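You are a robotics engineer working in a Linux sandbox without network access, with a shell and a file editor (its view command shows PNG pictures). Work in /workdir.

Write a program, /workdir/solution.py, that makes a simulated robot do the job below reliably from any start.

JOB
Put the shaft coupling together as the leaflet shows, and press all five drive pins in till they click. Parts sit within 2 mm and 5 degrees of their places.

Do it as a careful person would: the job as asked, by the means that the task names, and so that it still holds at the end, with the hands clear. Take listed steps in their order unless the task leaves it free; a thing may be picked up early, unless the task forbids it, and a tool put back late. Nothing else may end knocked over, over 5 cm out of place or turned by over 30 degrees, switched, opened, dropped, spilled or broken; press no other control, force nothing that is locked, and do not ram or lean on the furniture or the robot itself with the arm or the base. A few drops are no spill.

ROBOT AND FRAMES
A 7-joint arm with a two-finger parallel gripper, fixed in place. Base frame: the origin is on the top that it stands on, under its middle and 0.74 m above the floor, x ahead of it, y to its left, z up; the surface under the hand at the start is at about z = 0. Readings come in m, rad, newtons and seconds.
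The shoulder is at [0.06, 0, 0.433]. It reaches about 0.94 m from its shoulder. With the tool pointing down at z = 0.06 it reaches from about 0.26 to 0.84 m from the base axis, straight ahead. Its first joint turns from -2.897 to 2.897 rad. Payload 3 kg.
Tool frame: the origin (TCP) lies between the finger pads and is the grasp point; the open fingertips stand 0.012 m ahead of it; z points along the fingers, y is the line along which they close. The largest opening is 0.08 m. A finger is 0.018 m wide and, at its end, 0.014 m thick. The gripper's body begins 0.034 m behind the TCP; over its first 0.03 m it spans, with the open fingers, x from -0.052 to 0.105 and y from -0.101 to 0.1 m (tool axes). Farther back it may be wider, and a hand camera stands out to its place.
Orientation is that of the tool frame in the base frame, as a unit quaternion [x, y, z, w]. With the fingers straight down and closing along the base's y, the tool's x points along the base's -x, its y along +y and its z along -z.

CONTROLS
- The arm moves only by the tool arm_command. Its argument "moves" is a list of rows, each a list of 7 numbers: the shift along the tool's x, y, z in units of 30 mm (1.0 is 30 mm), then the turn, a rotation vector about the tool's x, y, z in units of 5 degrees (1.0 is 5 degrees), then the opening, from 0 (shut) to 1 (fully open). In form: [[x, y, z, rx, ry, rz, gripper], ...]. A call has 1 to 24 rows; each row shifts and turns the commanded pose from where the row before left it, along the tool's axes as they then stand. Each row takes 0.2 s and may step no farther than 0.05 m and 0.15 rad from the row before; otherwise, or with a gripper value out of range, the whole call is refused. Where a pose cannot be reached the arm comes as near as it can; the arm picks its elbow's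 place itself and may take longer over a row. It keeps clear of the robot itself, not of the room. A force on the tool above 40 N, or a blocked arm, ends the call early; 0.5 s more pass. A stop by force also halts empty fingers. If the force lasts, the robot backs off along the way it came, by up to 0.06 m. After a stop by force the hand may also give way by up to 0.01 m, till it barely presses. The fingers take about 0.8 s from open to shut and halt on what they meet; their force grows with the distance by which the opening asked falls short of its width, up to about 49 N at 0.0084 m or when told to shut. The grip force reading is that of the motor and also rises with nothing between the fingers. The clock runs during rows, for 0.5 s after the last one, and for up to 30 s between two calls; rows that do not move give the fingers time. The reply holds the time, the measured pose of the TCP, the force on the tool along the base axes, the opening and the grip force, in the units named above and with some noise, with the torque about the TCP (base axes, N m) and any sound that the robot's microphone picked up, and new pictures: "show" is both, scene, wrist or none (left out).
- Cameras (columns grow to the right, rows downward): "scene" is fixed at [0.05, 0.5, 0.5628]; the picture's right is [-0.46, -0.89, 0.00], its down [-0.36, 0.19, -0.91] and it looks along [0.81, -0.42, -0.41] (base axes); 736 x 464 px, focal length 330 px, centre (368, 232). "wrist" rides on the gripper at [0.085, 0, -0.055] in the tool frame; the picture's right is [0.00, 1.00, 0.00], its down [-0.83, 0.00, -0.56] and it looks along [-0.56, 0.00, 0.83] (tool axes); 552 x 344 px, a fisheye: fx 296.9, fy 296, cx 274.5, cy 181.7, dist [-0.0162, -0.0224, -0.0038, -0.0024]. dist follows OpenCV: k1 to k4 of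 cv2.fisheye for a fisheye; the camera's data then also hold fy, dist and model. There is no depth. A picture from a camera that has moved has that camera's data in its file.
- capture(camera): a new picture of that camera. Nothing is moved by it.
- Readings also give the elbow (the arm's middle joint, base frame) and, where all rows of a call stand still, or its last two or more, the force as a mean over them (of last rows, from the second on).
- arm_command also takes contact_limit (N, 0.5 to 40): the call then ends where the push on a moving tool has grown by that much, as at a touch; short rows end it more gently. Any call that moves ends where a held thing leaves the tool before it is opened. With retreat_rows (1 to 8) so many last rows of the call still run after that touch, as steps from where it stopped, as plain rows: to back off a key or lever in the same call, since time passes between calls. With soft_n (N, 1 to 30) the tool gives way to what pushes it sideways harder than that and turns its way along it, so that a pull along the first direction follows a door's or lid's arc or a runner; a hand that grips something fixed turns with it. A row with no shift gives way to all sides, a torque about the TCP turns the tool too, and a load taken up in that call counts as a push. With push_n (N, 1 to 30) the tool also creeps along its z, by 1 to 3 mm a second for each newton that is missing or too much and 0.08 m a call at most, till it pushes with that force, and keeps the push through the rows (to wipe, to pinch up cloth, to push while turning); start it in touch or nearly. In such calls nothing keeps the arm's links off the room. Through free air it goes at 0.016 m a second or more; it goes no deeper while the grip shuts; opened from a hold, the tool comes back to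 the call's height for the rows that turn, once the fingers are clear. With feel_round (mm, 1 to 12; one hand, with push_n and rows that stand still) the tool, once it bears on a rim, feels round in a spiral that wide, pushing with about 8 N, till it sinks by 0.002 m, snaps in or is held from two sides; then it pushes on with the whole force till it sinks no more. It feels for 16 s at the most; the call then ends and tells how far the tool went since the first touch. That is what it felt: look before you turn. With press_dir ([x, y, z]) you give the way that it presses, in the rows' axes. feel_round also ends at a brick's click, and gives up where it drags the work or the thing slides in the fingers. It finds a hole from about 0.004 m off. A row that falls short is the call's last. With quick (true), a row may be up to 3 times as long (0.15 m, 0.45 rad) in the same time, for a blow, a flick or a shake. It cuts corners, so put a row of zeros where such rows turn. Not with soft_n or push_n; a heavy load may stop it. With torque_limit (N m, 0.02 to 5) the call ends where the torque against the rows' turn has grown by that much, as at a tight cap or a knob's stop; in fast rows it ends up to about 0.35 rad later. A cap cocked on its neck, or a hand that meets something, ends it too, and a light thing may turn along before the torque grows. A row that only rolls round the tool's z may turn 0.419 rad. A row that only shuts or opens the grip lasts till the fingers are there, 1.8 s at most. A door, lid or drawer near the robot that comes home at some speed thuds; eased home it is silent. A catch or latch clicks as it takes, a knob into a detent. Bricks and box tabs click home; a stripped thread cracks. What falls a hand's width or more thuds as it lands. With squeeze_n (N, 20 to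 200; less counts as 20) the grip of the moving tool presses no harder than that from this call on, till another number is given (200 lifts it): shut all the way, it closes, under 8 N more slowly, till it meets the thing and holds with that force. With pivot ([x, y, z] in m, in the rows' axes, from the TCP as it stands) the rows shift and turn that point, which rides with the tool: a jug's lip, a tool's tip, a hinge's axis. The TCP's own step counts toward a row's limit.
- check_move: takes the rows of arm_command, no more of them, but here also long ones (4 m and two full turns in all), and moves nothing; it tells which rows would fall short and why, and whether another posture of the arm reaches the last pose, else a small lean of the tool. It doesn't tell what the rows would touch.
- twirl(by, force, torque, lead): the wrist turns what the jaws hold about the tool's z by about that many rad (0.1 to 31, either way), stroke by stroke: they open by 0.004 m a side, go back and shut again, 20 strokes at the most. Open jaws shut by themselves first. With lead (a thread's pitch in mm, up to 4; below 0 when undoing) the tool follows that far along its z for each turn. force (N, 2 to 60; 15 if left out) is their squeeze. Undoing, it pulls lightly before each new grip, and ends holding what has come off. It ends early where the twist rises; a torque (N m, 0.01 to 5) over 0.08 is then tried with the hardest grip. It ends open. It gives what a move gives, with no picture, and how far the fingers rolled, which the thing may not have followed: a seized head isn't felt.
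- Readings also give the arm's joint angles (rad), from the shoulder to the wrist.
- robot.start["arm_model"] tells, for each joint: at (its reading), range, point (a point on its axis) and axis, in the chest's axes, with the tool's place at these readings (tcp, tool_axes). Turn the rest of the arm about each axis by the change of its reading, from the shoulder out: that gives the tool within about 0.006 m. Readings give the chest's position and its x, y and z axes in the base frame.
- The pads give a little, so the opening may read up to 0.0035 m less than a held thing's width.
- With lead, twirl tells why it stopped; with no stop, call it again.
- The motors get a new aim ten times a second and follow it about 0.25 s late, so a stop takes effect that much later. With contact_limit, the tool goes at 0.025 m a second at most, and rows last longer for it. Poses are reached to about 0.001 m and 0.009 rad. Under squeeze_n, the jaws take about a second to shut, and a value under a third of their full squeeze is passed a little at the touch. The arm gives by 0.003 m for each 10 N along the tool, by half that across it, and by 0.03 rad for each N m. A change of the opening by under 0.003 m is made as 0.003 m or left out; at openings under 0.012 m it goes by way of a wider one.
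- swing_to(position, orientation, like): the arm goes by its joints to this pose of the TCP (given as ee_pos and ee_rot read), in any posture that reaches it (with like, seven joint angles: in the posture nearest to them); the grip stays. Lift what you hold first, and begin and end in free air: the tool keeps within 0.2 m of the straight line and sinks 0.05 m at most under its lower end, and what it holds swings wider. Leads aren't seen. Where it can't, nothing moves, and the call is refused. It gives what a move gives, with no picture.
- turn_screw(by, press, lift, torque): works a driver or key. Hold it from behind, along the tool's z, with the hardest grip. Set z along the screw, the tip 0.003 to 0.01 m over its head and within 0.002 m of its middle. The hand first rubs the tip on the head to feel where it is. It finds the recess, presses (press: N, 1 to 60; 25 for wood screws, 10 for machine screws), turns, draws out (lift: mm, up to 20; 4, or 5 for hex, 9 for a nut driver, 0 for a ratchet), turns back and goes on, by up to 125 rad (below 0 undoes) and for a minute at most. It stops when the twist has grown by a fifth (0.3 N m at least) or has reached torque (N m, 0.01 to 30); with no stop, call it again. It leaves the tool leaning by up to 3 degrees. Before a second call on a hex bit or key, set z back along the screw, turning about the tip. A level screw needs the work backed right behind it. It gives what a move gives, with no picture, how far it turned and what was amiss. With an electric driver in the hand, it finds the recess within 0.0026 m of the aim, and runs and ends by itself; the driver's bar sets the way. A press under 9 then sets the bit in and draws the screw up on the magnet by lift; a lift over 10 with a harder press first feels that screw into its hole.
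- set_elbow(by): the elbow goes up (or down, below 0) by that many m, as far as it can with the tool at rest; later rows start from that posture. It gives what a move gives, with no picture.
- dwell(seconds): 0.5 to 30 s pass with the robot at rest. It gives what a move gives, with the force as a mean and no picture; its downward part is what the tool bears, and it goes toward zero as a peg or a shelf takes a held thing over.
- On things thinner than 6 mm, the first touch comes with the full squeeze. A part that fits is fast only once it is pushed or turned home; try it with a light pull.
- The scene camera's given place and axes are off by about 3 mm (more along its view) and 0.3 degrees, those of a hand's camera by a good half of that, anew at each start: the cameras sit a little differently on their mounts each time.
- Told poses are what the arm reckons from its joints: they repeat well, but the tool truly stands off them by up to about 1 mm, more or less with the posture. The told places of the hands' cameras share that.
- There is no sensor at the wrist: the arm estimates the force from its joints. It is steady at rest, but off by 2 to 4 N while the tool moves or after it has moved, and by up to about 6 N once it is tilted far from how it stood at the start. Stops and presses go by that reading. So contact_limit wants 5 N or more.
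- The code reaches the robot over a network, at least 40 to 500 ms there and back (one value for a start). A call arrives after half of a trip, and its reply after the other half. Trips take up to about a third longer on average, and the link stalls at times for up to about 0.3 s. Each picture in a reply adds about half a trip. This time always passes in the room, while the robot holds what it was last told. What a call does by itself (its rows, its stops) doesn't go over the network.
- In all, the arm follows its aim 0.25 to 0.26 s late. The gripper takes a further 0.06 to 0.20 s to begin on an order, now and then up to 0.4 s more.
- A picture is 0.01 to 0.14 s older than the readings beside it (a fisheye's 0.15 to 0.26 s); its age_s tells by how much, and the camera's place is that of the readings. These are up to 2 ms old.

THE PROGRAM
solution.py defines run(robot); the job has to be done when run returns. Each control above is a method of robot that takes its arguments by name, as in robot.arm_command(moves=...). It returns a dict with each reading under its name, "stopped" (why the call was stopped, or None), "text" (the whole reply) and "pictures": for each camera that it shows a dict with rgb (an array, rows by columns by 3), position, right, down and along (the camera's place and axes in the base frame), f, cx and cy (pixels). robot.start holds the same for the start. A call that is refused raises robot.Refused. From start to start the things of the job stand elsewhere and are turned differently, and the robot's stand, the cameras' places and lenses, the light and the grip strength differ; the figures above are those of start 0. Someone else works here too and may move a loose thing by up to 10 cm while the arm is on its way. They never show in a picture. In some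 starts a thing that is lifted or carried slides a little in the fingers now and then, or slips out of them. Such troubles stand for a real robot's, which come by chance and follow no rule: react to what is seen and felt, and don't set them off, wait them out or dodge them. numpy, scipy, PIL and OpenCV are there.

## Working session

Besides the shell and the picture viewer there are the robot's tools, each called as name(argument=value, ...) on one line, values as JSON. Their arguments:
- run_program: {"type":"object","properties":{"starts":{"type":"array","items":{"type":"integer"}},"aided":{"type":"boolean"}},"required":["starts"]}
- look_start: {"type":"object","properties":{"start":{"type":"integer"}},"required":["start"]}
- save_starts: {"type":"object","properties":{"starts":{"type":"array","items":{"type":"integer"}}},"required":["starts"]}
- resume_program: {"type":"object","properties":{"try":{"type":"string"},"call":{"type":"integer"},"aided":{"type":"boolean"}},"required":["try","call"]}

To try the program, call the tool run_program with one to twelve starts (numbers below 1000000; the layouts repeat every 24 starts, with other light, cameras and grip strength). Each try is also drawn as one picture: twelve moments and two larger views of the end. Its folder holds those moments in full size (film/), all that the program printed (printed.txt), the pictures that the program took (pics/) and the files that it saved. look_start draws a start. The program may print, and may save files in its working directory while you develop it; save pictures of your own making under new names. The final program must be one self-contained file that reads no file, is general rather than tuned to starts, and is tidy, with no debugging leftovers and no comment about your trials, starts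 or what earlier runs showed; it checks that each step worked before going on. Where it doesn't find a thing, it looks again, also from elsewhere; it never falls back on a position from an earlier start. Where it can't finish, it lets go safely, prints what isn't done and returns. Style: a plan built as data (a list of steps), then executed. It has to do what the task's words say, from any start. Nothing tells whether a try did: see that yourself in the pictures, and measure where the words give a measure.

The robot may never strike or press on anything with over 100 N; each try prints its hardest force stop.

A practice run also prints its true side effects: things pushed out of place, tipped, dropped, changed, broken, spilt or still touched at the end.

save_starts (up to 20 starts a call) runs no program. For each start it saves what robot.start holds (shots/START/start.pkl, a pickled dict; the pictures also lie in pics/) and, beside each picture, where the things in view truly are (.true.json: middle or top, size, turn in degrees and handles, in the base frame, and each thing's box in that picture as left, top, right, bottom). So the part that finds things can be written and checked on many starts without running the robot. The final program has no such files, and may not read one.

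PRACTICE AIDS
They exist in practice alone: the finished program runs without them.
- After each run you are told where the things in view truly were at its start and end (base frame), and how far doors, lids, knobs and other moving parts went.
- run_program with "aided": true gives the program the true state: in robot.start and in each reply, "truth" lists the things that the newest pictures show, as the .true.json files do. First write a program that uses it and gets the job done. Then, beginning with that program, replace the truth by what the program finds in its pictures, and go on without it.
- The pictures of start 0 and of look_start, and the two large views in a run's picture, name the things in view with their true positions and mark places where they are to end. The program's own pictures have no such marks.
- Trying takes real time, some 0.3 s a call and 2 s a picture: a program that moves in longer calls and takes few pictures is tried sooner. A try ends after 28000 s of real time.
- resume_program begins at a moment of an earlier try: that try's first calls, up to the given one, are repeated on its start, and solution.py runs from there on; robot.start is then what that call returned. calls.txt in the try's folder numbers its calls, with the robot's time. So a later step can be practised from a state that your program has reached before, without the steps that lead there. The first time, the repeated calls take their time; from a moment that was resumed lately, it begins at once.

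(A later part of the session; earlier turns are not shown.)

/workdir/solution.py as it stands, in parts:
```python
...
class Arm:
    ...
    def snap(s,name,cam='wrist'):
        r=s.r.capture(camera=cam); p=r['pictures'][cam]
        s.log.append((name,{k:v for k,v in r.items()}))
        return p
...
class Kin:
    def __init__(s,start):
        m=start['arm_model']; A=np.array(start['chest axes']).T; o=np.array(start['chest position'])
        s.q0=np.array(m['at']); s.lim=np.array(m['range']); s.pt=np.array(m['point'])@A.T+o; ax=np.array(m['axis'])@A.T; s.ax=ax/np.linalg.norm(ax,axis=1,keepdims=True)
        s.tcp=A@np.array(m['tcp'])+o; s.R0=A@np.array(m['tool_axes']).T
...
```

View /workdir/pics/a.png

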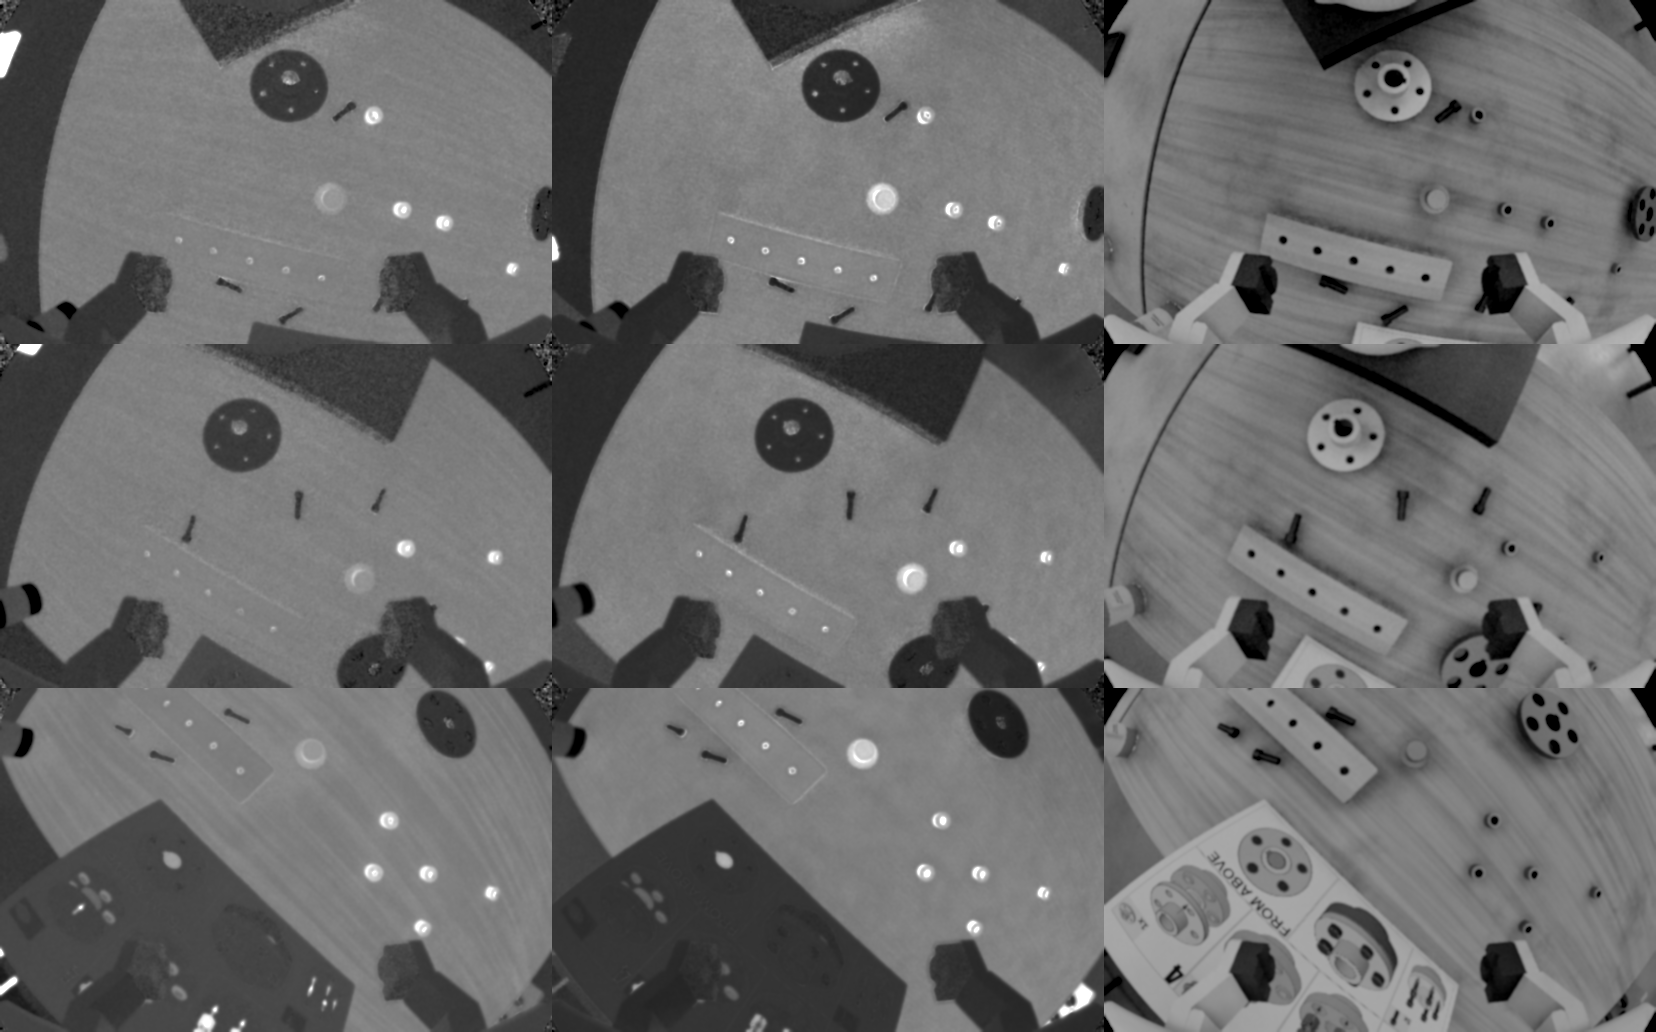

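```bash
mkdir -p /workdir/src; cd /workdir
cat > src/10_shapes.py <<'E'
"""Assembles the pin-and-bush shaft coupling in the order of its leaflet.

The wrist camera maps the bench and then measures every part, and the hole it goes into, by
fitting the part's outline to the edges in a close picture. A small planner chooses grips and arm
postures that keep clear of everything on the map. Pins lie flat, so they are picked with the hand
leaning one way and set into a hole with it leaning the other way. Units: metres, radians, newtons.
"""
from dataclasses import dataclass, field
from itertools import product

import cv2
import numpy as np
from scipy.spatial.transform import Rotation

DEG = np.pi / 180
UP = np.array([0.0, 0.0, 1.0])


class Setback(Exception):
    """A step didn't work out; it may be tried again after a new look."""


# ---------------------------------------------------------------------------------------------
# Poses (4 x 4 matrices, or stacks of them)
# ---------------------------------------------------------------------------------------------

def shift(x=0.0, y=0.0, z=0.0):
    x, y, z = np.broadcast_arrays(x, y, z)
    pose = np.tile(np.eye(4), x.shape + (1, 1))
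    pose[..., :3, 3] = np.stack([x, y, z], -1)
    return pose


def turn(axis, angle):
    """Rotation about the x (0), y (1) or z (2) axis."""
    angle = np.asarray(angle, float)
    pose = np.tile(np.eye(4), angle.shape + (1, 1))
    i, j = (axis + 1) % 3, (axis + 2) % 3
    pose[..., i, i] = pose[..., j, j] = np.cos(angle)
    pose[..., j, i], pose[..., i, j] = np.sin(angle), -np.sin(angle)
    return pose


def spot(x, y, yaw, z=0.0):
    return shift(x, y, z) @ turn(2, yaw)


def apply(pose, points):
    return np.asarray(points) @ np.swapaxes(pose[..., :3, :3], -1, -2) + pose[..., None, :3, 3]


def inverse(pose):
    return np.linalg.inv(pose)


def nudge(pose, change, about):
    """The pose, turned about a point by change[3:] and then shifted by change[:3]."""
    motion = np.eye(4)
    motion[:3, :3] = Rotation.from_rotvec(change[3:]).as_matrix()
    motion[:3, 3] = about + change[:3] - motion[:3, :3] @ about
    return motion @ pose


def heading(vector):
    return np.arctan2(vector[..., 1], vector[..., 0])


def wrap(angle, period=2 * np.pi):
    return (angle + period / 2) % period - period / 2


def ring(radius, z, count, phase=0.0, centre=(0.0, 0.0)):
    angle = phase + np.arange(count) * 2 * np.pi / count
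    return np.stack([centre[0] + radius * np.cos(angle), centre[1] + radius * np.sin(angle),
                     np.full(count, z)], -1)


def lattice(xs, ys, zs):
    return np.array(list(product(xs, ys, zs)), float)


# ---------------------------------------------------------------------------------------------
# Shapes. A part's origin is the middle of its lower end (a pin's tip) and z runs along its axis.
# The x axis of a coupling half points at its keyway.
# ---------------------------------------------------------------------------------------------

@dataclass
class Shape:
    drums: list = field(default_factory=list)   # stacked cylinders: (radius, from z, to z, chamfers)
    boxes: list = field(default_factory=list)   # (low corner, high corner)
    holes: list = field(default_factory=list)   # mouths: (x, y, z, radius, +1 facing up or -1 down)
    slope: float = 0.0                          # of the axis, when the part lies on the bench
    lying_z: float = 0.0                        # height of the origin then

    @property
    def length(self):
        return self.drums[-1][2] if self.drums else self.boxes[0][1][2]

    def skin(self):
        """Points that span the shape."""
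        rings = [ring(r, z, 16) for r, z0, z1, _ in self.drums for z in (z0, z1)]
        return np.vstack(rings + [lattice(*np.linspace(low, high, 5).T) for low, high in self.boxes])


BOLT_CIRCLE = ring(0.040, 0.0, 5)[:, :2]
BLOCK_HOLES = np.stack([np.arange(-2, 3) * 0.052, np.zeros(5)], -1)
STEEL_TOP, POCKET_FLOOR, COLLAR_TOP, FLANGE, BLOCK_TOP = 0.046, 0.030, 0.050, 0.012, 0.026
LEAFLET_HALF_WIDTH, LEAFLET_HEIGHT, LEAFLET_RUN, LEAFLET_DEPTH = 0.21, 0.265, 0.150, 0.193

SHAPES = {
    "steel": Shape(drums=[(0.030, 0.0, 0.026, (0.0, 0.0)), (0.056, 0.026, STEEL_TOP, (0.0007, 0.0007))],
                   holes=[(0, 0, STEEL_TOP, 0.0153, 1)] + [(x, y, STEEL_TOP, 0.0118, 1) for x, y in BOLT_CIRCLE]),
    "alloy": Shape(drums=[(0.056, 0.0, FLANGE, (0.0007, 0.0007)), (0.024, FLANGE, 0.038, (0.0, 0.0007))],
                   holes=[(0, 0, 0.038, 0.0153, 1)] + [(x, y, FLANGE, 0.0067, 1) for x, y in BOLT_CIRCLE]),
    "plug": Shape(drums=[(0.0145, 0.0, 0.018, (0.0013, 0.0)), (0.021, 0.018, 0.022, (0.0006, 0.0006)),
                         (0.0145, 0.022, 0.040, (0.0, 0.0013))], slope=0.37, lying_z=0.0128),
    "bush": Shape(drums=[(0.011, 0.0, 0.020, (0.001, 0.001))],
                  holes=[(0, 0, 0.020, 0.0062, 1), (0, 0, 0.0, 0.0062, -1)], lying_z=0.011),
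    "pin": Shape(drums=[(0.0058, 0.0, 0.032, (0.0013, 0.0)), (0.009, 0.032, 0.043, (0.0004, 0.0007))],
                 slope=0.098, lying_z=0.0057),
    "block": Shape(boxes=[((-0.136, -0.032, 0.0), (0.136, 0.032, BLOCK_TOP))],
                   holes=[(x, y, BLOCK_TOP, 0.0065, 1) for x, y in BLOCK_HOLES]),
}
STAND = Shape(boxes=[((-0.19, -0.145, 0.068), (0.152, 0.222, 0.10))])
LEAFLET_SKIN = np.array([[x, y * LEAFLET_HALF_WIDTH, z] for y in np.linspace(-1, 1, 9) for x, z in
                         [(0, 0), (LEAFLET_RUN / 2, LEAFLET_HEIGHT / 2), (LEAFLET_RUN, LEAFLET_HEIGHT),
                          (LEAFLET_DEPTH, 0)]])


def laid_down(kind):
    """Pose of a lying part in the frame of its spot: its middle over the origin, its top end towards +x."""
    shape = SHAPES[kind]
    return shift(-shape.length / 2 * np.cos(shape.slope), 0, shape.lying_z) @ turn(1, np.pi / 2 - shape.slope)


@dataclass(eq=False)
class Thing:
    kind: str
    pose: np.ndarray
    host: "Thing" = None    # what it sits in or on; None on the bare bench
    hole: int = None        # which of the host's holes
    done: bool = False

    @property
    def shape(self):
        return SHAPES[self.kind]

    @property
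    def middle(self):
        return self.pose[:3, 3] + self.pose[:3, 2] * self.shape.length / 2

    @property
    def lying(self):
        return self.pose[2, 2] < 0.7

    @property
    def yaw(self):
        return heading(self.pose[:3, 2 if self.lying else 0])


def shadowed(shape, eye, points, grow):
    """Which points the shape hides from the eye (all in the shape's frame)."""
    rays = points - eye
    rays = np.where(np.abs(rays) < 1e-9, 1e-9, rays)
    hidden = np.zeros(len(points), bool)
    for radius, z0, z1, chamfers in shape.drums:
        slim = grow - (max(chamfers) if grow < 0 else 0)
        a, b = (rays[:, :2] ** 2).sum(1), rays[:, :2] @ eye[:2]
        root = b * b - a * (eye[:2] @ eye[:2] - (radius + slim) ** 2)
        span = np.sqrt(np.maximum(root, 0))
        ends = np.sort(np.stack([z0 - grow - eye[2], z1 + grow - eye[2]])[:, None] / rays[:, 2], 0)
        enter, leave = np.maximum((-b - span) / a, ends[0]), np.minimum((-b + span) / a, ends[1])
        hidden |= (root > 0) & (np.maximum(enter, 0) < np.minimum(leave, 1))
    for low, high in shape.boxes:
        ends = np.sort(np.stack([np.array(low) - grow - eye, np.array(high) + grow - eye])[:, None] / rays, 0)
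        hidden |= np.maximum(ends[0].max(1), 0) < np.minimum(ends[1].min(1), 1)
    return hidden


def outline(shape, eye):
    """Points and tangents of the silhouette and the holes' mouths, seen from the eye (shape's frame)."""
    points, tangents = [], []

    def add_rim(radius, z, centre, wanted):
        count = int(np.clip(radius * 4000, 28, 120))
        rim, outward = ring(radius, z, count, centre=centre), ring(1.0, 0.0, count)
        keep = wanted(((eye - rim) * outward).sum(1), eye[2] - z)
        points.append(rim[keep])
        tangents.append(np.cross(UP, outward[keep]))

    for radius, z0, z1, chamfers in shape.drums:
        for z, sign, chamfer in ((z0, -1, chamfers[0]), (z1, 1, chamfers[1])):
            if chamfer:
                add_rim(radius - chamfer, z, (0, 0), lambda out, up: sign * up * (out + sign * up) < 0)
                add_rim(radius, z - sign * chamfer, (0, 0), lambda out, up: out * (out + sign * up) < 0)
        distance = np.hypot(*eye[:2])
        if distance > radius * 1.3:
            heights = np.arange(z0 + 0.002, z1 - 0.0015, 0.0015)
            for angle in heading(eye) + np.array([-1, 1]) * np.arccos(radius / distance):
                points.append(lattice([radius * np.cos(angle)], [radius * np.sin(angle)], heights).reshape(-1, 3))
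                tangents.append(np.tile(UP, (len(heights), 1)))
    for x, y, z, radius, facing in shape.holes:
        add_rim(radius, z, (x, y), lambda out, up: np.full(len(out), facing * up > 0.012))
    points, tangents = np.vstack(points), np.vstack(tangents)
    seen = ~shadowed(shape, eye, points, -0.0002)
    return points[seen], tangents[seen]
E
cat > src/20_view.py <<'E'


# ---------------------------------------------------------------------------------------------
# Pictures
# ---------------------------------------------------------------------------------------------

def log_colour(rgb):
    """Redness, yellowness and brightness, as logarithms: exposure and colour cast only offset them."""
    red, green, blue = np.moveaxis(np.log(cv2.GaussianBlur(rgb.astype(np.float32), (0, 0), 1.0) + 3), -1, 0)
    return np.stack([red - green, green - blue, green], -1)


def wood_colour(pictures):
    """The bench top's redness and yellowness: the commonest warm colour."""
    colours = np.vstack([log_colour(p["rgb"])[::3, ::3, :2].reshape(-1, 2) for p in pictures])
    warm = colours[(colours[:, 0] > 0.05) & (colours[:, 1] > 0.25)]
    return np.median(warm if len(warm) else colours, 0)


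def ramp(values, off, on):
    return np.clip((values - off) / (on - off), 0, 1).astype(np.float32)


def sample(image, pixels):
    """The image's values at any array of pixel positions."""
    flat = np.asarray(pixels, np.float32).reshape(-1, 2)
    padded = np.zeros((-(-max(len(flat), 1) // 512) * 512, 2), np.float32)
    padded[:len(flat)] = flat
    values = cv2.remap(image, padded.reshape(-1, 512, 2), None, cv2.INTER_LINEAR)
    return values.reshape((-1,) + image.shape[2:])[:len(flat)].reshape(pixels.shape[:-1] + image.shape[2:])


class View:
    """A wrist picture with its camera model and its pixels sorted into colour classes."""

    def __init__(self, picture, tool, opening, wood, mount_error):
        self.tool, self.rgb = tool, picture["rgb"]
        left, _, right = np.linalg.svd(np.array([picture["right"], picture["down"], picture["along"]]).T)
        self.told = shift(*picture["position"])
        self.told[:3, :3] = left @ right
        self.focal = np.array([picture["f"], picture.get("fy", picture["f"])])
        self.centre = np.array([picture["cx"], picture["cy"]])
        self.bend = np.append(np.array(picture["dist"])[::-1], 1.0)
        self.remount(mount_error)

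        red, yellow, bright = np.moveaxis(log_colour(self.rgb) - np.append(wood, 0), -1, 0)
        woody = ramp(np.abs(red), 0.13, 0.08) * ramp(np.abs(yellow), 0.24, 0.15)
        bright = bright - np.median(bright[woody > 0.5] if (woody > 0.5).mean() > 0.02 else bright)
        grey, dark = ramp(yellow, -0.15, -0.28), ramp(bright, -0.40, -0.70)
        self.brightness = bright.astype(np.float32)
        self.classes = {
            "wood": woody * ramp(bright, -1.0, -0.7),
            "grey": grey,
            "pale": grey * ramp(bright, -0.15, 0.05),
            "dull": grey * ramp(bright, 0.20, 0.0),
            "black": dark * ramp(yellow, 0.02, -0.12),
            "bore": dark * ramp(yellow, -0.18, -0.06),
            "orange": ramp(red, 0.07, 0.15) * ramp(yellow, 0.0, 0.08),
            "brass": ramp(yellow, 0.12, 0.22) * ramp(red - 0.3 * yellow, 0.13, 0.07),
        }
        mix = np.array([[0.4, 1.0, 0.5], [0.5, -1.0, 0.5], [0.1, 0.0, -1.0]], np.float32)
        self.contrast = self.rgb.astype(np.float32) @ mix / np.float32(np.median(self.rgb[..., 1]) + 10)

        rows, columns = np.indices(bright.shape)
        self.pixels = np.stack([columns, rows], -1).astype(float)
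        self.clear = (np.linalg.norm((self.pixels - self.centre) / self.focal, axis=-1) < 0.97).astype(np.float32)
        self.clear[:2] = self.clear[-2:] = self.clear[:, :2] = self.clear[:, -2:] = 0
        for side in (-1, 1):
            for xs, ys, zs in (((-0.0095, 0.0095), (-0.0005, 0.0145), (-0.011, 0.012)),
                               ((-0.011, 0.012), (0.004, 0.029), (-0.045, -0.009))):
                self.cover(self.clear, apply(tool, lattice(xs, side * (opening / 2 + np.array(ys)), zs)), 2)

    def remount(self, mount_error):
        """Allow for the way the camera sits on its mount (a shift and a turn, in the tool's axes)."""
        told = inverse(self.tool) @ self.told
        self.pose = self.tool @ nudge(told, mount_error, told[:3, 3])
        self.eye = self.pose[:3, 3]

    def project(self, points):
        local = (points - self.eye) @ self.pose[:3, :3]
        aside = np.hypot(local[..., 0], local[..., 1]) + 1e-12
        angle = np.arctan2(aside, local[..., 2])
        scale = angle * np.polyval(self.bend, np.minimum(angle, 1.1) ** 2) / aside
        return local[..., :2] * scale[..., None] * self.focal + self.centre

    def on_plane(self, pixels, z):
        """Where the pixels' rays meet the level plane at height z."""
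        offset = (pixels - self.centre) / self.focal
        bent = np.linalg.norm(offset, axis=-1, keepdims=True) + 1e-12
        angle = bent
        for _ in range(6):
            angle = bent / np.polyval(self.bend, np.minimum(angle, 1.1) ** 2)
        rays = np.concatenate([offset * np.sin(angle) / bent, np.cos(angle)], -1) @ self.pose[:3, :3].T
        return self.eye + rays * (z - self.eye[2]) / np.minimum(rays[..., 2:], -1e-3)

    def cover(self, mask, points, margin):
        """Blank, in the mask, the patch that these points span."""
        ahead = (points - self.eye) @ self.pose[:3, 2] > 0
        if ahead.sum() >= 3:
            hull = cv2.convexHull(np.round(self.project(points[ahead])).astype(np.int32))
            cv2.fillConvexPoly(mask, hull, 0)
            cv2.polylines(mask, [hull], True, 0, 2 * margin)
E
cat > src/30_fit.py <<'E'


# ---------------------------------------------------------------------------------------------
# Fine measurement: fitting a thing's outline to the edges in close pictures
# ---------------------------------------------------------------------------------------------

EDGE_STEP = 0.5     # pixels between samples across an edge
EDGE_FLOOR = 0.035  # contrast per pixel below which there is no edge


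class Edges:
    """A thing's visible outline in one view, with the picture's edge strength across it."""

    def __init__(self, view, thing, others, reach):
        local, tangents = outline(thing.shape, apply(inverse(thing.pose), [view.eye])[0])
        points, tangents = apply(thing.pose, local), tangents @ thing.pose[:3, :3].T
        seen = sample(view.clear, view.project(points)) > 0.99
        for other in others:
            back = inverse(other.pose)
            grow = -0.0005 if other is thing.host else 0.0007
            seen &= ~shadowed(other.shape, apply(back, [view.eye])[0], apply(back, points), grow)
        self.points, tangents = points[seen], tangents[seen]
        self.pixels = view.project(self.points)
        along = view.project(self.points + 1e-4 * tangents) - self.pixels
        along /= np.linalg.norm(along, axis=1, keepdims=True) + 1e-12
        across = along[:, ::-1] * [1, -1]
        # Pixels by which the outline moves across itself, per metre that a point moves.
        self.gain = np.stack([((view.project(self.points + 1e-5 * axis) - self.pixels) * across).sum(1) / 1e-5
                              for axis in np.eye(3)], -1)
        self.offsets = np.arange(-reach, reach + 0.01, EDGE_STEP)
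        steps = np.arange(-reach - 1, reach + 1.01, EDGE_STEP)
        line = self.pixels[:, None] + steps[:, None] * across[:, None]
        profile = sum(sample(view.contrast, line + side * along[:, None]) for side in (-1.5, -0.5, 0.5, 1.5)) / 4
        slope = (profile[:, 4:] - profile[:, :-4] + profile[:, 3:-1] - profile[:, 1:-3]) / 3
        self.strength = np.linalg.norm(slope, axis=-1)

    def jacobian(self, about, axes):
        """Pixels of motion across the outline per shift along, and turn about, the given axes."""
        return np.hstack([self.gain @ axes, np.cross(self.points - about, self.gain) @ axes])

    def nearest(self, spread):
        """Offset of the likeliest edge from each outline point, and how much to trust it."""
        power, rows = self.strength, np.arange(len(self.points))
        peak = (power[:, 1:-1] >= power[:, :-2]) & (power[:, 1:-1] > power[:, 2:])
        merit = peak * power[:, 1:-1] * np.exp(-0.5 * (self.offsets[1:-1] / spread) ** 2)
        best = merit.argmax(1) + 1
        before, top, after = power[rows, best - 1], power[rows, best], power[rows, best + 1]
        fraction = np.clip(0.5 * (after - before) / np.maximum(2 * top - before - after, 1e-9), -0.5, 0.5)
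        return self.offsets[best] + EDGE_STEP * fraction, peak.any(1) * ramp(top, EDGE_FLOOR, 3 * EDGE_FLOOR)


def vote(thing, view, others, axes, search):
    """The pose, within the search ranges, at which most of the outline lies on edges."""
    distance = np.linalg.norm(thing.middle - view.eye)
    reach = int(np.clip(1.5 * view.focal[0] * np.max(search[:3]) / distance, 6, 36))
    edges = Edges(view, thing, others, reach)
    if len(edges.points) < 12:
        return thing.pose
    jacobian = edges.jacobian(thing.middle, axes)
    counts = np.clip(search * np.sqrt((jacobian ** 2).mean(0)) / 1.2, 0, 9).round().astype(int)
    changes = np.array(list(product(*[np.linspace(-s, s, 2 * n + 1) if n else [0.0] for s, n in zip(search, counts)])))
    index = np.clip(np.round((changes @ jacobian.T + reach) / EDGE_STEP).astype(int), 0, len(edges.offsets) - 1)
    merit = np.sqrt(np.minimum(edges.strength, 0.3))[np.arange(len(edges.points)), index].mean(1)
    best = changes[np.argmax(merit * (1 - 0.03 * ((changes / np.maximum(search, 1e-9)) ** 2).sum(1)))]
    return nudge(thing.pose, np.append(axes @ best[:3], axes @ best[3:]), thing.middle)


def fit(thing, views, others, doubt, axes=np.eye(3), search=None, mount_error=None):
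    """Fit a copy of the thing to the views. Returns its pose and the share of its outline that was found.

    doubt is how far the pose may be off (standard deviations of shifts along and turns about the
    axes). With mount_error, that array is fitted too, in place.
    """
    trial = Thing(thing.kind, thing.pose, thing.host)
    if search is not None:
        trial.pose = vote(trial, views[0], others, axes, np.array(search))
    doubt = np.maximum(np.append(doubt, np.zeros(6) if mount_error is None else MOUNT_DOUBT), 1e-7)
    support = 0.0
    for spread in (3.0, 2.5, 2.0, 1.5, 1.2, 1.2, 1.2) if mount_error is None else np.linspace(7, 1.2, 12):
        rows, offsets, trust = [], [], []
        for view in views:
            edges = Edges(view, trial, others, int(2 * spread + 1))
            offset, weight = edges.nearest(spread)
            rows.append(np.hstack([edges.jacobian(trial.middle, axes), -edges.jacobian(view.eye, view.tool[:3, :3])]))
            offsets.append(offset)
            trust.append(weight)
        rows, offsets, trust = np.vstack(rows) * doubt, np.concatenate(offsets), np.concatenate(trust)
        if len(offsets) < 12:
            return thing.pose, 0.0
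        support = float(np.mean((trust > 0) & (np.abs(offsets) < 1.3)))
        turned = Rotation.from_matrix(trial.pose[:3, :3] @ thing.pose[:3, :3].T).as_rotvec()
        drift = np.concatenate([(trial.middle - thing.middle) @ axes, turned @ axes,
                                np.zeros(6) if mount_error is None else mount_error]) / doubt
        drift[doubt <= 1e-7] = 0
        step = np.zeros(12)
        for _ in range(4):
            weight = trust / (1 + ((offsets - rows @ step) / (0.5 * spread)) ** 2) / 1.5 ** 2
            step = np.linalg.solve((rows.T * weight) @ rows + np.eye(12), (rows.T * weight) @ offsets - drift)
        step *= doubt
        trial.pose = nudge(trial.pose, np.append(axes @ step[:3], axes @ step[3:6]), trial.middle)
        if mount_error is not None:
            mount_error += step[6:]
            for view in views:
                view.remount(mount_error)
    return trial.pose, support


MOUNT_DOUBT = np.array([0.002] * 3 + [0.2 * DEG] * 3)
E
cat > src/40_find.py <<'E'


# ---------------------------------------------------------------------------------------------
# Finding things: colour patterns, tried wherever their colour shows in pictures from high up
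# ---------------------------------------------------------------------------------------------

@dataclass
class Pattern:
    kind: str
    colour: str             # class of the points inside
    inside: np.ndarray      # in the frame of the thing's spot
    border: str             # class that the points outside have ("+...") or lack ("-...")
    outside: np.ndarray
    yaws: np.ndarray
    spacing: float          # between the places tried
    needs: float            # least score
    rest: np.ndarray = field(default_factory=lambda: np.eye(4))   # the thing's pose on its spot

    @property
    def height(self):
        return self.inside[:, 2].mean()


def side_view(kind):
    """Points inside and around a lying part."""
    shape, inside, outside = SHAPES[kind], [], []
    for radius, z0, z1, _ in shape.drums:
        heights = np.linspace(z0 + 0.002, z1 - 0.002, max(int((z1 - z0) / 0.004), 1))
        inside.append(lattice([0], np.array([-1, 0, 1]) * (radius - 0.0028), heights))
        outside.append(lattice([0], np.array([-1, 1]) * (radius + 0.0035), heights))
    outside.append(lattice([0], [-0.004, 0, 0.004], [-0.005, shape.length + 0.005]))
    return [apply(laid_down(kind), np.vstack(points)) for points in (inside, outside)]


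def round_pattern(kind, colour, inside, outside, needs, spacing=0.004):
    border = "-grey" if colour in ("pale", "dull") else "-" + colour
    return Pattern(kind, colour, np.vstack(inside), border, outside, np.zeros(1), spacing, needs)


def lying_pattern(kind, colour, needs):
    inside, outside = side_view(kind)
    return Pattern(kind, colour, inside, "-" + colour, outside, np.arange(0, 360, 15) * DEG, 0.004, needs,
                   laid_down(kind))


def leaflet_pattern():
    def on_sheet(ys, heights):
        return np.array([[z * LEAFLET_RUN / LEAFLET_HEIGHT, y, z] for y in ys for z in heights])
    across, edge = np.linspace(-0.2, 0.2, 13), LEAFLET_HALF_WIDTH
    inside = [on_sheet(across, [0.004, 0.01]), on_sheet([-edge + 0.005, edge - 0.005], np.linspace(0.01, 0.12, 8))]
    outside = [lattice([-0.004, -0.012], across, [0]), on_sheet([-edge - 0.006, edge + 0.006], np.linspace(0, 0.06, 8))]
    return Pattern("leaflet", "pale", np.vstack(inside), "+wood", np.vstack(outside), None, 0.012, 0.5)


PATTERNS = {
    "leaflet": leaflet_pattern(),
    "steel": round_pattern("steel", "dull", [ring(0.053, STEEL_TOP, 20), ring(0.025, STEEL_TOP, 10)],
                           ring(0.063, 0.040, 20), 0.5, 0.007),
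    "alloy": round_pattern("alloy", "pale", [ring(0.052, FLANGE, 20), ring(0.030, FLANGE, 10)],
                           ring(0.061, 0.008, 20), 0.5, 0.007),
    "block": Pattern("block", "bore", np.vstack([ring(0.003, BLOCK_TOP, 4, centre=c) for c in BLOCK_HOLES]), "+wood",
                     np.vstack([ring(0.012, BLOCK_TOP, 6, centre=c) for c in BLOCK_HOLES]),
                     np.arange(0, 180, 3) * DEG, 0.004, 0.55),
    "plug": round_pattern("plug", "brass", [ring(0.017, 0.021, 12), ring(0.007, 0.036, 6)], ring(0.028, 0.02, 12), 0.6),
    "bush": round_pattern("bush", "orange", [ring(0.0085, 0.018, 12)], ring(0.018, 0.011, 12), 0.5, 0.003),
    "pin": lying_pattern("pin", "black", 0.5),
    "lying plug": lying_pattern("plug", "brass", 0.6),
    "lying bush": lying_pattern("bush", "orange", 0.5),
}


class Search:
    """Finds things in a set of views; what has been found is blanked out for the later searches."""

    def __init__(self, views):
        self.views, self.masks = views, [view.clear.copy() for view in views]
        self.blank(STAND.skin(), 4)
        self.blank(np.vstack([ring(0.12, z, 12, centre=(0.05, 0.0)) for z in (0.1, 0.25)]), 4)

    def blank(self, points, margin=1):
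        for view, mask in zip(self.views, self.masks):
            view.cover(mask, points, margin)

    def scores(self, pattern, spots):
        """For each (x, y, yaw): how well the pattern fits, near and steep views counting most."""
        points = apply(spot(*spots.T), np.vstack([pattern.inside, pattern.outside]))
        count = len(pattern.inside)
        match, weight = np.zeros(points.shape[:2]), np.zeros(points.shape[:2])
        for view, mask in zip(self.views, self.masks):
            steep = view.eye[2] / np.hypot(view.eye[2], np.linalg.norm(spots[:, :2] - view.eye[:2], axis=1))
            near = steep > 0.55
            if near.any():
                pixels = view.project(points[near])
                seen = sample(mask, pixels) * steep[near, None] ** 6
                border = sample(view.classes[pattern.border[1:]], pixels[:, count:])
                match[near] += seen * np.hstack([sample(view.classes[pattern.colour], pixels[:, :count]),
                                                 border if pattern.border[0] == "+" else 1 - border])
                weight[near] += seen
        known = np.minimum(weight / 0.03, 1)
        agree = known * match / np.maximum(weight, 1e-9)
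        inside, outside = [(agree[:, part].sum(1) + unseen * (1 - known[:, part]).sum(1)) / known[:, part].shape[1]
                           for part, unseen in ((slice(0, count), 0.3), (slice(count, None), 0.6))]
        return inside + outside - 1

    def seeds(self, pattern):
        """Places (x, y, yaw) worth trying."""
        found = []
        for view, mask in zip(self.views, self.masks):
            likely = (view.classes[pattern.colour] > 0.5) & (mask > 0)
            if pattern.yaws is None:
                likely &= cv2.dilate(view.classes["wood"], np.ones((5, 5))) > 0.5
            pixels = view.pixels[likely]
            places = view.on_plane(pixels, 0.0 if pattern.yaws is None else pattern.height)
            yaws = np.zeros(len(pixels))
            if pattern.yaws is None:    # an edge towards the wood: it faces the way that the wood lies
                wood = cv2.GaussianBlur(view.classes["wood"], (0, 0), 5)
                slope = np.stack(np.gradient(wood)[::-1], -1)[likely]
                slope /= np.linalg.norm(slope, axis=1, keepdims=True) + 1e-9
                yaws = heading(view.on_plane(pixels + slope[:, ::-1] * [1, -1], 0.0) - places) + np.pi / 2
                yaws += np.pi * (np.cos(yaws - heading(view.on_plane(pixels - slope, 0.0) - places)) < 0)
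            near = np.linalg.norm(places[:, :2] - view.eye[:2], axis=1) < 1.3 * view.eye[2]
            found.append(np.column_stack([places[:, :2], yaws])[near])
        found = np.vstack(found)
        if pattern.kind in ("steel", "alloy", "bush", "plug") and len(found):    # their middles are hollow
            radius = np.linalg.norm(pattern.inside[:, :2], axis=1).min()
            found = np.vstack([found[::3] + offset for offset in ring(radius, 0, 4)] + [found])
        found = found[np.unique(np.round(found[:, :2] / pattern.spacing), axis=0, return_index=True)[1]]
        if pattern.yaws is None:
            return found
        return (found[:, None] + lattice([0], [0], pattern.yaws)).reshape(-1, 3)

    def climb(self, pattern, place):
        size = np.linalg.norm(pattern.inside[:, :2], axis=1).max()
        turning = pattern.yaws is None or len(pattern.yaws) > 1
        steps = lattice([0, -1, 1], [0, -1, 1], [0, -1 / size, 1 / size] if turning else [0])
        for stride in pattern.spacing * np.array([1, 1, 0.5, 0.5, 0.5, 0.25, 0.25, 0.12, 0.12]):
            scores = self.scores(pattern, place + steps * stride)
            place = place + steps[scores.argmax()] * stride
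        return scores.max(), place

    def find(self, pattern, most, allowed=lambda places: np.ones(len(places), bool)):
        """Up to so many finds, the best first, as (score, pose)."""
        seeds = self.seeds(pattern)
        seeds = seeds[allowed(seeds[:, :2])]
        finds = []
        while len(seeds) and len(finds) < most:
            scores = np.concatenate([self.scores(pattern, seeds[i:i + 4000]) for i in range(0, len(seeds), 4000)])
            order = np.argsort(-scores)[:(scores > pattern.needs - 0.35).sum()][:4000]
            if not len(order):
                break
            seeds = seeds[order]
            score, place = max((self.climb(pattern, seed) for seed in seeds[:5]), key=lambda found: found[0])
            if score < pattern.needs:
                break
            pose = spot(*place) @ pattern.rest
            self.blank(apply(pose, LEAFLET_SKIN if pattern.kind == "leaflet" else SHAPES[pattern.kind].skin()))
            finds.append((score, pose))
        return finds

    def seen_as_wood(self, points):
        """For each point: whether a view sees wood behind it, and whether any view sees it at all."""
        wood, seen = np.zeros(points.shape[:-1], bool), np.zeros(points.shape[:-1], bool)
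        for view, mask in zip(self.views, self.masks):
            pixels = view.project(points)
            steep = np.linalg.norm(points[..., :2] - view.eye[:2], axis=-1) < 1.7 * (view.eye[2] - points[..., 2])
            here = steep & (sample(mask, pixels) > 0.99)
            wood |= here & (sample(view.classes["wood"], pixels) > 0.5)
            seen |= here
        return wood, seen


CELL, MAP_REACH = 0.005, 1.15
FLOOR_GRID = lattice(*[np.arange(-MAP_REACH, MAP_REACH, CELL)] * 2, [0]).reshape(round(2 * MAP_REACH / CELL), -1, 3)


def map_lookup(grid, places):
    index = np.clip(np.round((places + MAP_REACH) / CELL).astype(int), 0, len(grid) - 1)
    return grid[index[..., 0], index[..., 1]]


def bench_map(search):
    """For each cell of the map, how far it lies inside the bench's edge."""
    wood = cv2.morphologyEx(search.seen_as_wood(FLOOR_GRID)[0].astype(np.uint8), cv2.MORPH_OPEN, np.ones((9, 9)))
    contours = cv2.findContours(wood, cv2.RETR_EXTERNAL, cv2.CHAIN_APPROX_SIMPLE)[0]
    if not contours:
        raise Setback("no bench top in sight")
    bench = np.zeros_like(wood)
    cv2.fillConvexPoly(bench, cv2.convexHull(max(contours, key=cv2.contourArea)), 1)
    return cv2.distanceTransform(bench, cv2.DIST_L2, 5) * CELL


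def clutter(search, inland):
    """Whatever else stands on the bench, as posts (x, y, height): each ends where wood shows behind it."""
    wood, seen = search.seen_as_wood(FLOOR_GRID)
    covered = cv2.morphologyEx((seen & ~wood & (inland > 0.015)).astype(np.uint8), cv2.MORPH_OPEN, np.ones((2, 2)))
    cells = FLOOR_GRID[covered > 0]
    if not len(cells):
        return np.zeros((0, 3))
    levels = np.arange(0.015, 0.26, 0.015)
    free = search.seen_as_wood(cells[:, None] + lattice([0], [0], levels))[0]
    cells[:, 2] = np.where(free.any(1), levels[free.argmax(1)], levels[-1])
    cells = cells[np.argsort(-cells[:, 2])]
    return cells[np.unique(np.round(cells[:, :2] / 0.02), axis=0, return_index=True)[1]]
E
cat > dev/load.py <<'E'
import glob, pickle, json, sys, time, types
def module(upto='99'):
    src=''.join(open(f).read() for f in sorted(glob.glob('/workdir/src/*.py')) if f.split('/')[-1][:2]<=upto)
    open('/tmp/mod.py','w').write(src); m=types.ModuleType('mod'); sys.modules['mod']=m; exec(compile(src,'/tmp/mod.py','exec'),m.__dict__); return m
E
cat > dev/t_find.py <<'E'
import sys; sys.path.insert(0,'/workdir/dev')
from load import *
globals().update(module('40').__dict__)
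np.set_printoptions(precision=2,suppress=True,linewidth=200)
for s in range(24,25):
    st=pickle.load(open(f'shots/{s%24}/start.pkl','rb'))
def mount(st):
    T=shift(*st['ee_pos']); T[:3,:3]=Rotation.from_quat(st['ee_rot']).as_matrix(); p=st['pictures']['wrist']
    C=shift(*p['position']); C[:3,:3]=np.array([p['right'],p['down'],p['along']]).T; return inverse(T)@C
NAMES={'leaflet':'shaft','steel':'steel','alloy':'alloy','block':'pin b','plug':'centr','bush':'buffe','pin':'drive'}
ims=[]
for s in map(int,sys.argv[1:]):
    L=pickle.load(open(f'runs/008_start{s}/log.pkl','rb')); M=mount(L[0][1]); P=[r['pictures']['wrist'] for n,r in L[1:]]
    T=[t for n,r in L for t in r['truth']]; t0=time.time()
    w=wood_colour(P); V=[]
    for p in P:
        C=shift(*p['position']); C[:3,:3]=np.array([p['right'],p['down'],p['along']]).T
        V.append(View(p,C@inverse(M),0.08,w,np.zeros(6)))
    S=Search(V); inland=bench_map(S); out=f'{s} mount {M[:3,3]*1000} '; F=[]
    for k,n in [('leaflet',1),('steel',1),('alloy',1),('block',1),('plug',1),('bush',5),('pin',5)]:
        t1=time.time(); f=S.find(PATTERNS[k],n+1,lambda p: map_lookup(inland,p)>0.01); o=[]
        for sc,pose in f:
            mid=apply(pose,[[.0965,0,0]])[0] if k=='leaflet' else Thing(k,pose).middle
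            e=min([np.linalg.norm(mid[:2]-t['centre'][:2]) for t in T if t['name'][:5]==NAMES[k]]+[9]); o.append(f'{sc:.2f}/{e*1000:.0f}'); F.append((k,pose))
        out+=f'| {k}{"" if len(f)==n else "!!!"} '+' '.join(o)
    cl=clutter(S,inland); print(out,len(cl),f'{time.time()-t0:.1f}s')
    im=np.zeros(FLOOR_GRID.shape,np.uint8); im[inland>0]=60; wood,seen=S.seen_as_wood(FLOOR_GRID); im[wood,1]=120
    px=lambda p:tuple(np.round((p[1::-1]+MAP_REACH)/CELL).astype(int).tolist())
    for k,pose in F:
        for p in apply(pose,LEAFLET_SKIN if k=='leaflet' else SHAPES[k].skin()): cv2.circle(im,px(p),0,(255,255,255))
    for c in cl: cv2.circle(im,px(c),2,(0,255-int(c[2]*1000),255),-1)
    ims.append(im[200:,90:][::-1,::-1])
    if len(ims)==1: cv2.imwrite('pics/b.png',np.hstack([(V[i].rgb*(0.4+0.6*S.masks[i][...,None]))[...,::-1] for i in(1,5)]))
while len(ims)%4: ims.append(ims[0]*0)
cv2.imwrite('pics/a.png',np.vstack([np.hstack(ims[i:i+4]) for i in range(0,len(ims),4)]))
E
python dev/t_find.py $(seq 24 35)
```

```text
24 mount [ 85.6   -0.17 -54.6 ] | leaflet!!! 0.88/1 0.62/6| steel 0.87/2| alloy 0.96/1| block 0.82/3| plug 0.97/1| bush!!! 0.90/2 0.88/3 0.87/2 0.85/2 0.84/2 0.55/4| pin 0.90/0 0.79/2 0.77/4 0.75/4 0.72/3 23 16.1s
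25 mount [ 85.51   0.27 -54.63] | leaflet 0.90/4| steel 0.98/3| alloy 0.66/3| block 0.95/3| plug 1.00/4| bush 0.96/3 0.96/3 0.90/3 0.89/3 0.89/2| pin!!! 0.93/3 0.89/307 0.87/2 0.84/3 0.82/3 0.80/4 29 14.7s
26 mount [ 85.5    0.57 -54.4 ] | leaflet 0.94/3| steel 0.95/5| alloy 1.00/1| block 0.96/2| plug 0.97/2| bush!!! 0.91/3 0.88/3 0.87/4 0.87/3 0.84/1 0.51/6| pin!!! 0.96/2 0.92/3 0.89/4 0.89/2 0.87/2 0.73/378 33 14.6s
27 mount [ 85.1   0.8 -54.9] | leaflet 0.98/2| steel 1.00/4| alloy 0.93/1| block 0.87/3| plug 0.95/2| bush!!! 0.95/1 0.95/1 0.86/4 0.78/11 0.74/1 0.60/8| pin 0.87/2 0.88/1 0.85/2 0.84/2 0.74/4 14 11.4s
28 mount [ 85.4  -0.6 -54.8] | leaflet 0.88/4| steel 0.97/2| alloy 0.76/4| block 0.74/4| plug 0.95/3| bush 0.95/3 0.93/3 0.90/3 0.89/3 0.80/4| pin!!! 0.90/3 0.88/3 0.86/4 0.86/4 0.82/3 0.80/449 14 12.4s
29 mount [ 84.6  -0.6 -54.8] | leaflet 0.92/6| steel 0.98/3| alloy 0.95/3| block 0.90/3| plug 0.98/4| bush 0.93/5 0.93/4 0.91/5 0.91/5 0.87/3| pin 0.93/3 0.90/2 0.83/4 0.83/2 0.69/3 15 12.1s
30 mount [ 85.6    0.19 -54.9 ] | leaflet 0.96/4| steel 0.98/4| alloy 0.99/3| block 0.86/3| plug 0.94/3| bush 0.95/3 0.90/4 0.88/4 0.79/5 0.78/8| pin!!! 0.92/2 0.91/2 0.89/3 0.89/3 0.86/2 0.75/222 30 13.7s
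31 mount [ 84.59   0.2  -54.57] | leaflet 0.94/1| steel 0.97/1| alloy 0.99/1| block 0.92/2| plug 0.93/2| bush 0.92/1 0.90/3 0.89/3 0.88/3 0.76/5| pin!!! 0.94/1 0.90/2 0.87/1 0.83/2 0.77/1 0.76/308 23 12.2s
32 mount [ 85.7   0.4 -54.9] | leaflet 0.92/4| steel 0.95/3| alloy 0.80/3| block 0.82/4| plug 0.97/3| bush 0.96/5 0.90/4 0.90/4 0.89/3 0.79/5| pin 0.88/3 0.84/3 0.84/3 0.82/4 0.82/2 15 11.9s
33 mount [ 85.7   -0.46 -54.7 ] | leaflet 0.93/3| steel 0.96/2| alloy 0.89/2| block 0.93/2| plug 0.97/2| bush 0.97/0 0.96/1 0.95/0 0.95/3 0.91/1| pin!!! 0.87/553 0.86/1 0.85/1 0.82/1 0.80/1 0.80/2 6 13.2s
34 mount [ 84.9  -0.4 -54.8] | leaflet 0.96/2| steel 0.93/3| alloy 0.99/1| block 0.77/4| plug 0.97/1| bush 0.92/4 0.92/1 0.92/2 0.88/2 0.75/13| pin 0.86/1 0.80/2 0.77/0 0.76/1 0.69/3 17 12.9s
35 mount [ 86.1   0.5 -54.8] | leaflet 0.93/2| steel 0.94/0| alloy 0.98/1| block 0.97/1| plug 0.97/2| bush!!! 0.96/1 0.94/2 0.91/1 0.91/1 0.88/1 0.53/2| pin!!! 0.92/2 0.91/1 0.90/2 0.86/297 0.86/3 0.69/2 18 12.6s[ WARN:0@17.517] global loadsave.cpp:1063 imwrite_ Unsupported depth image for selected encoder is fallbacked to CV_8U.
```

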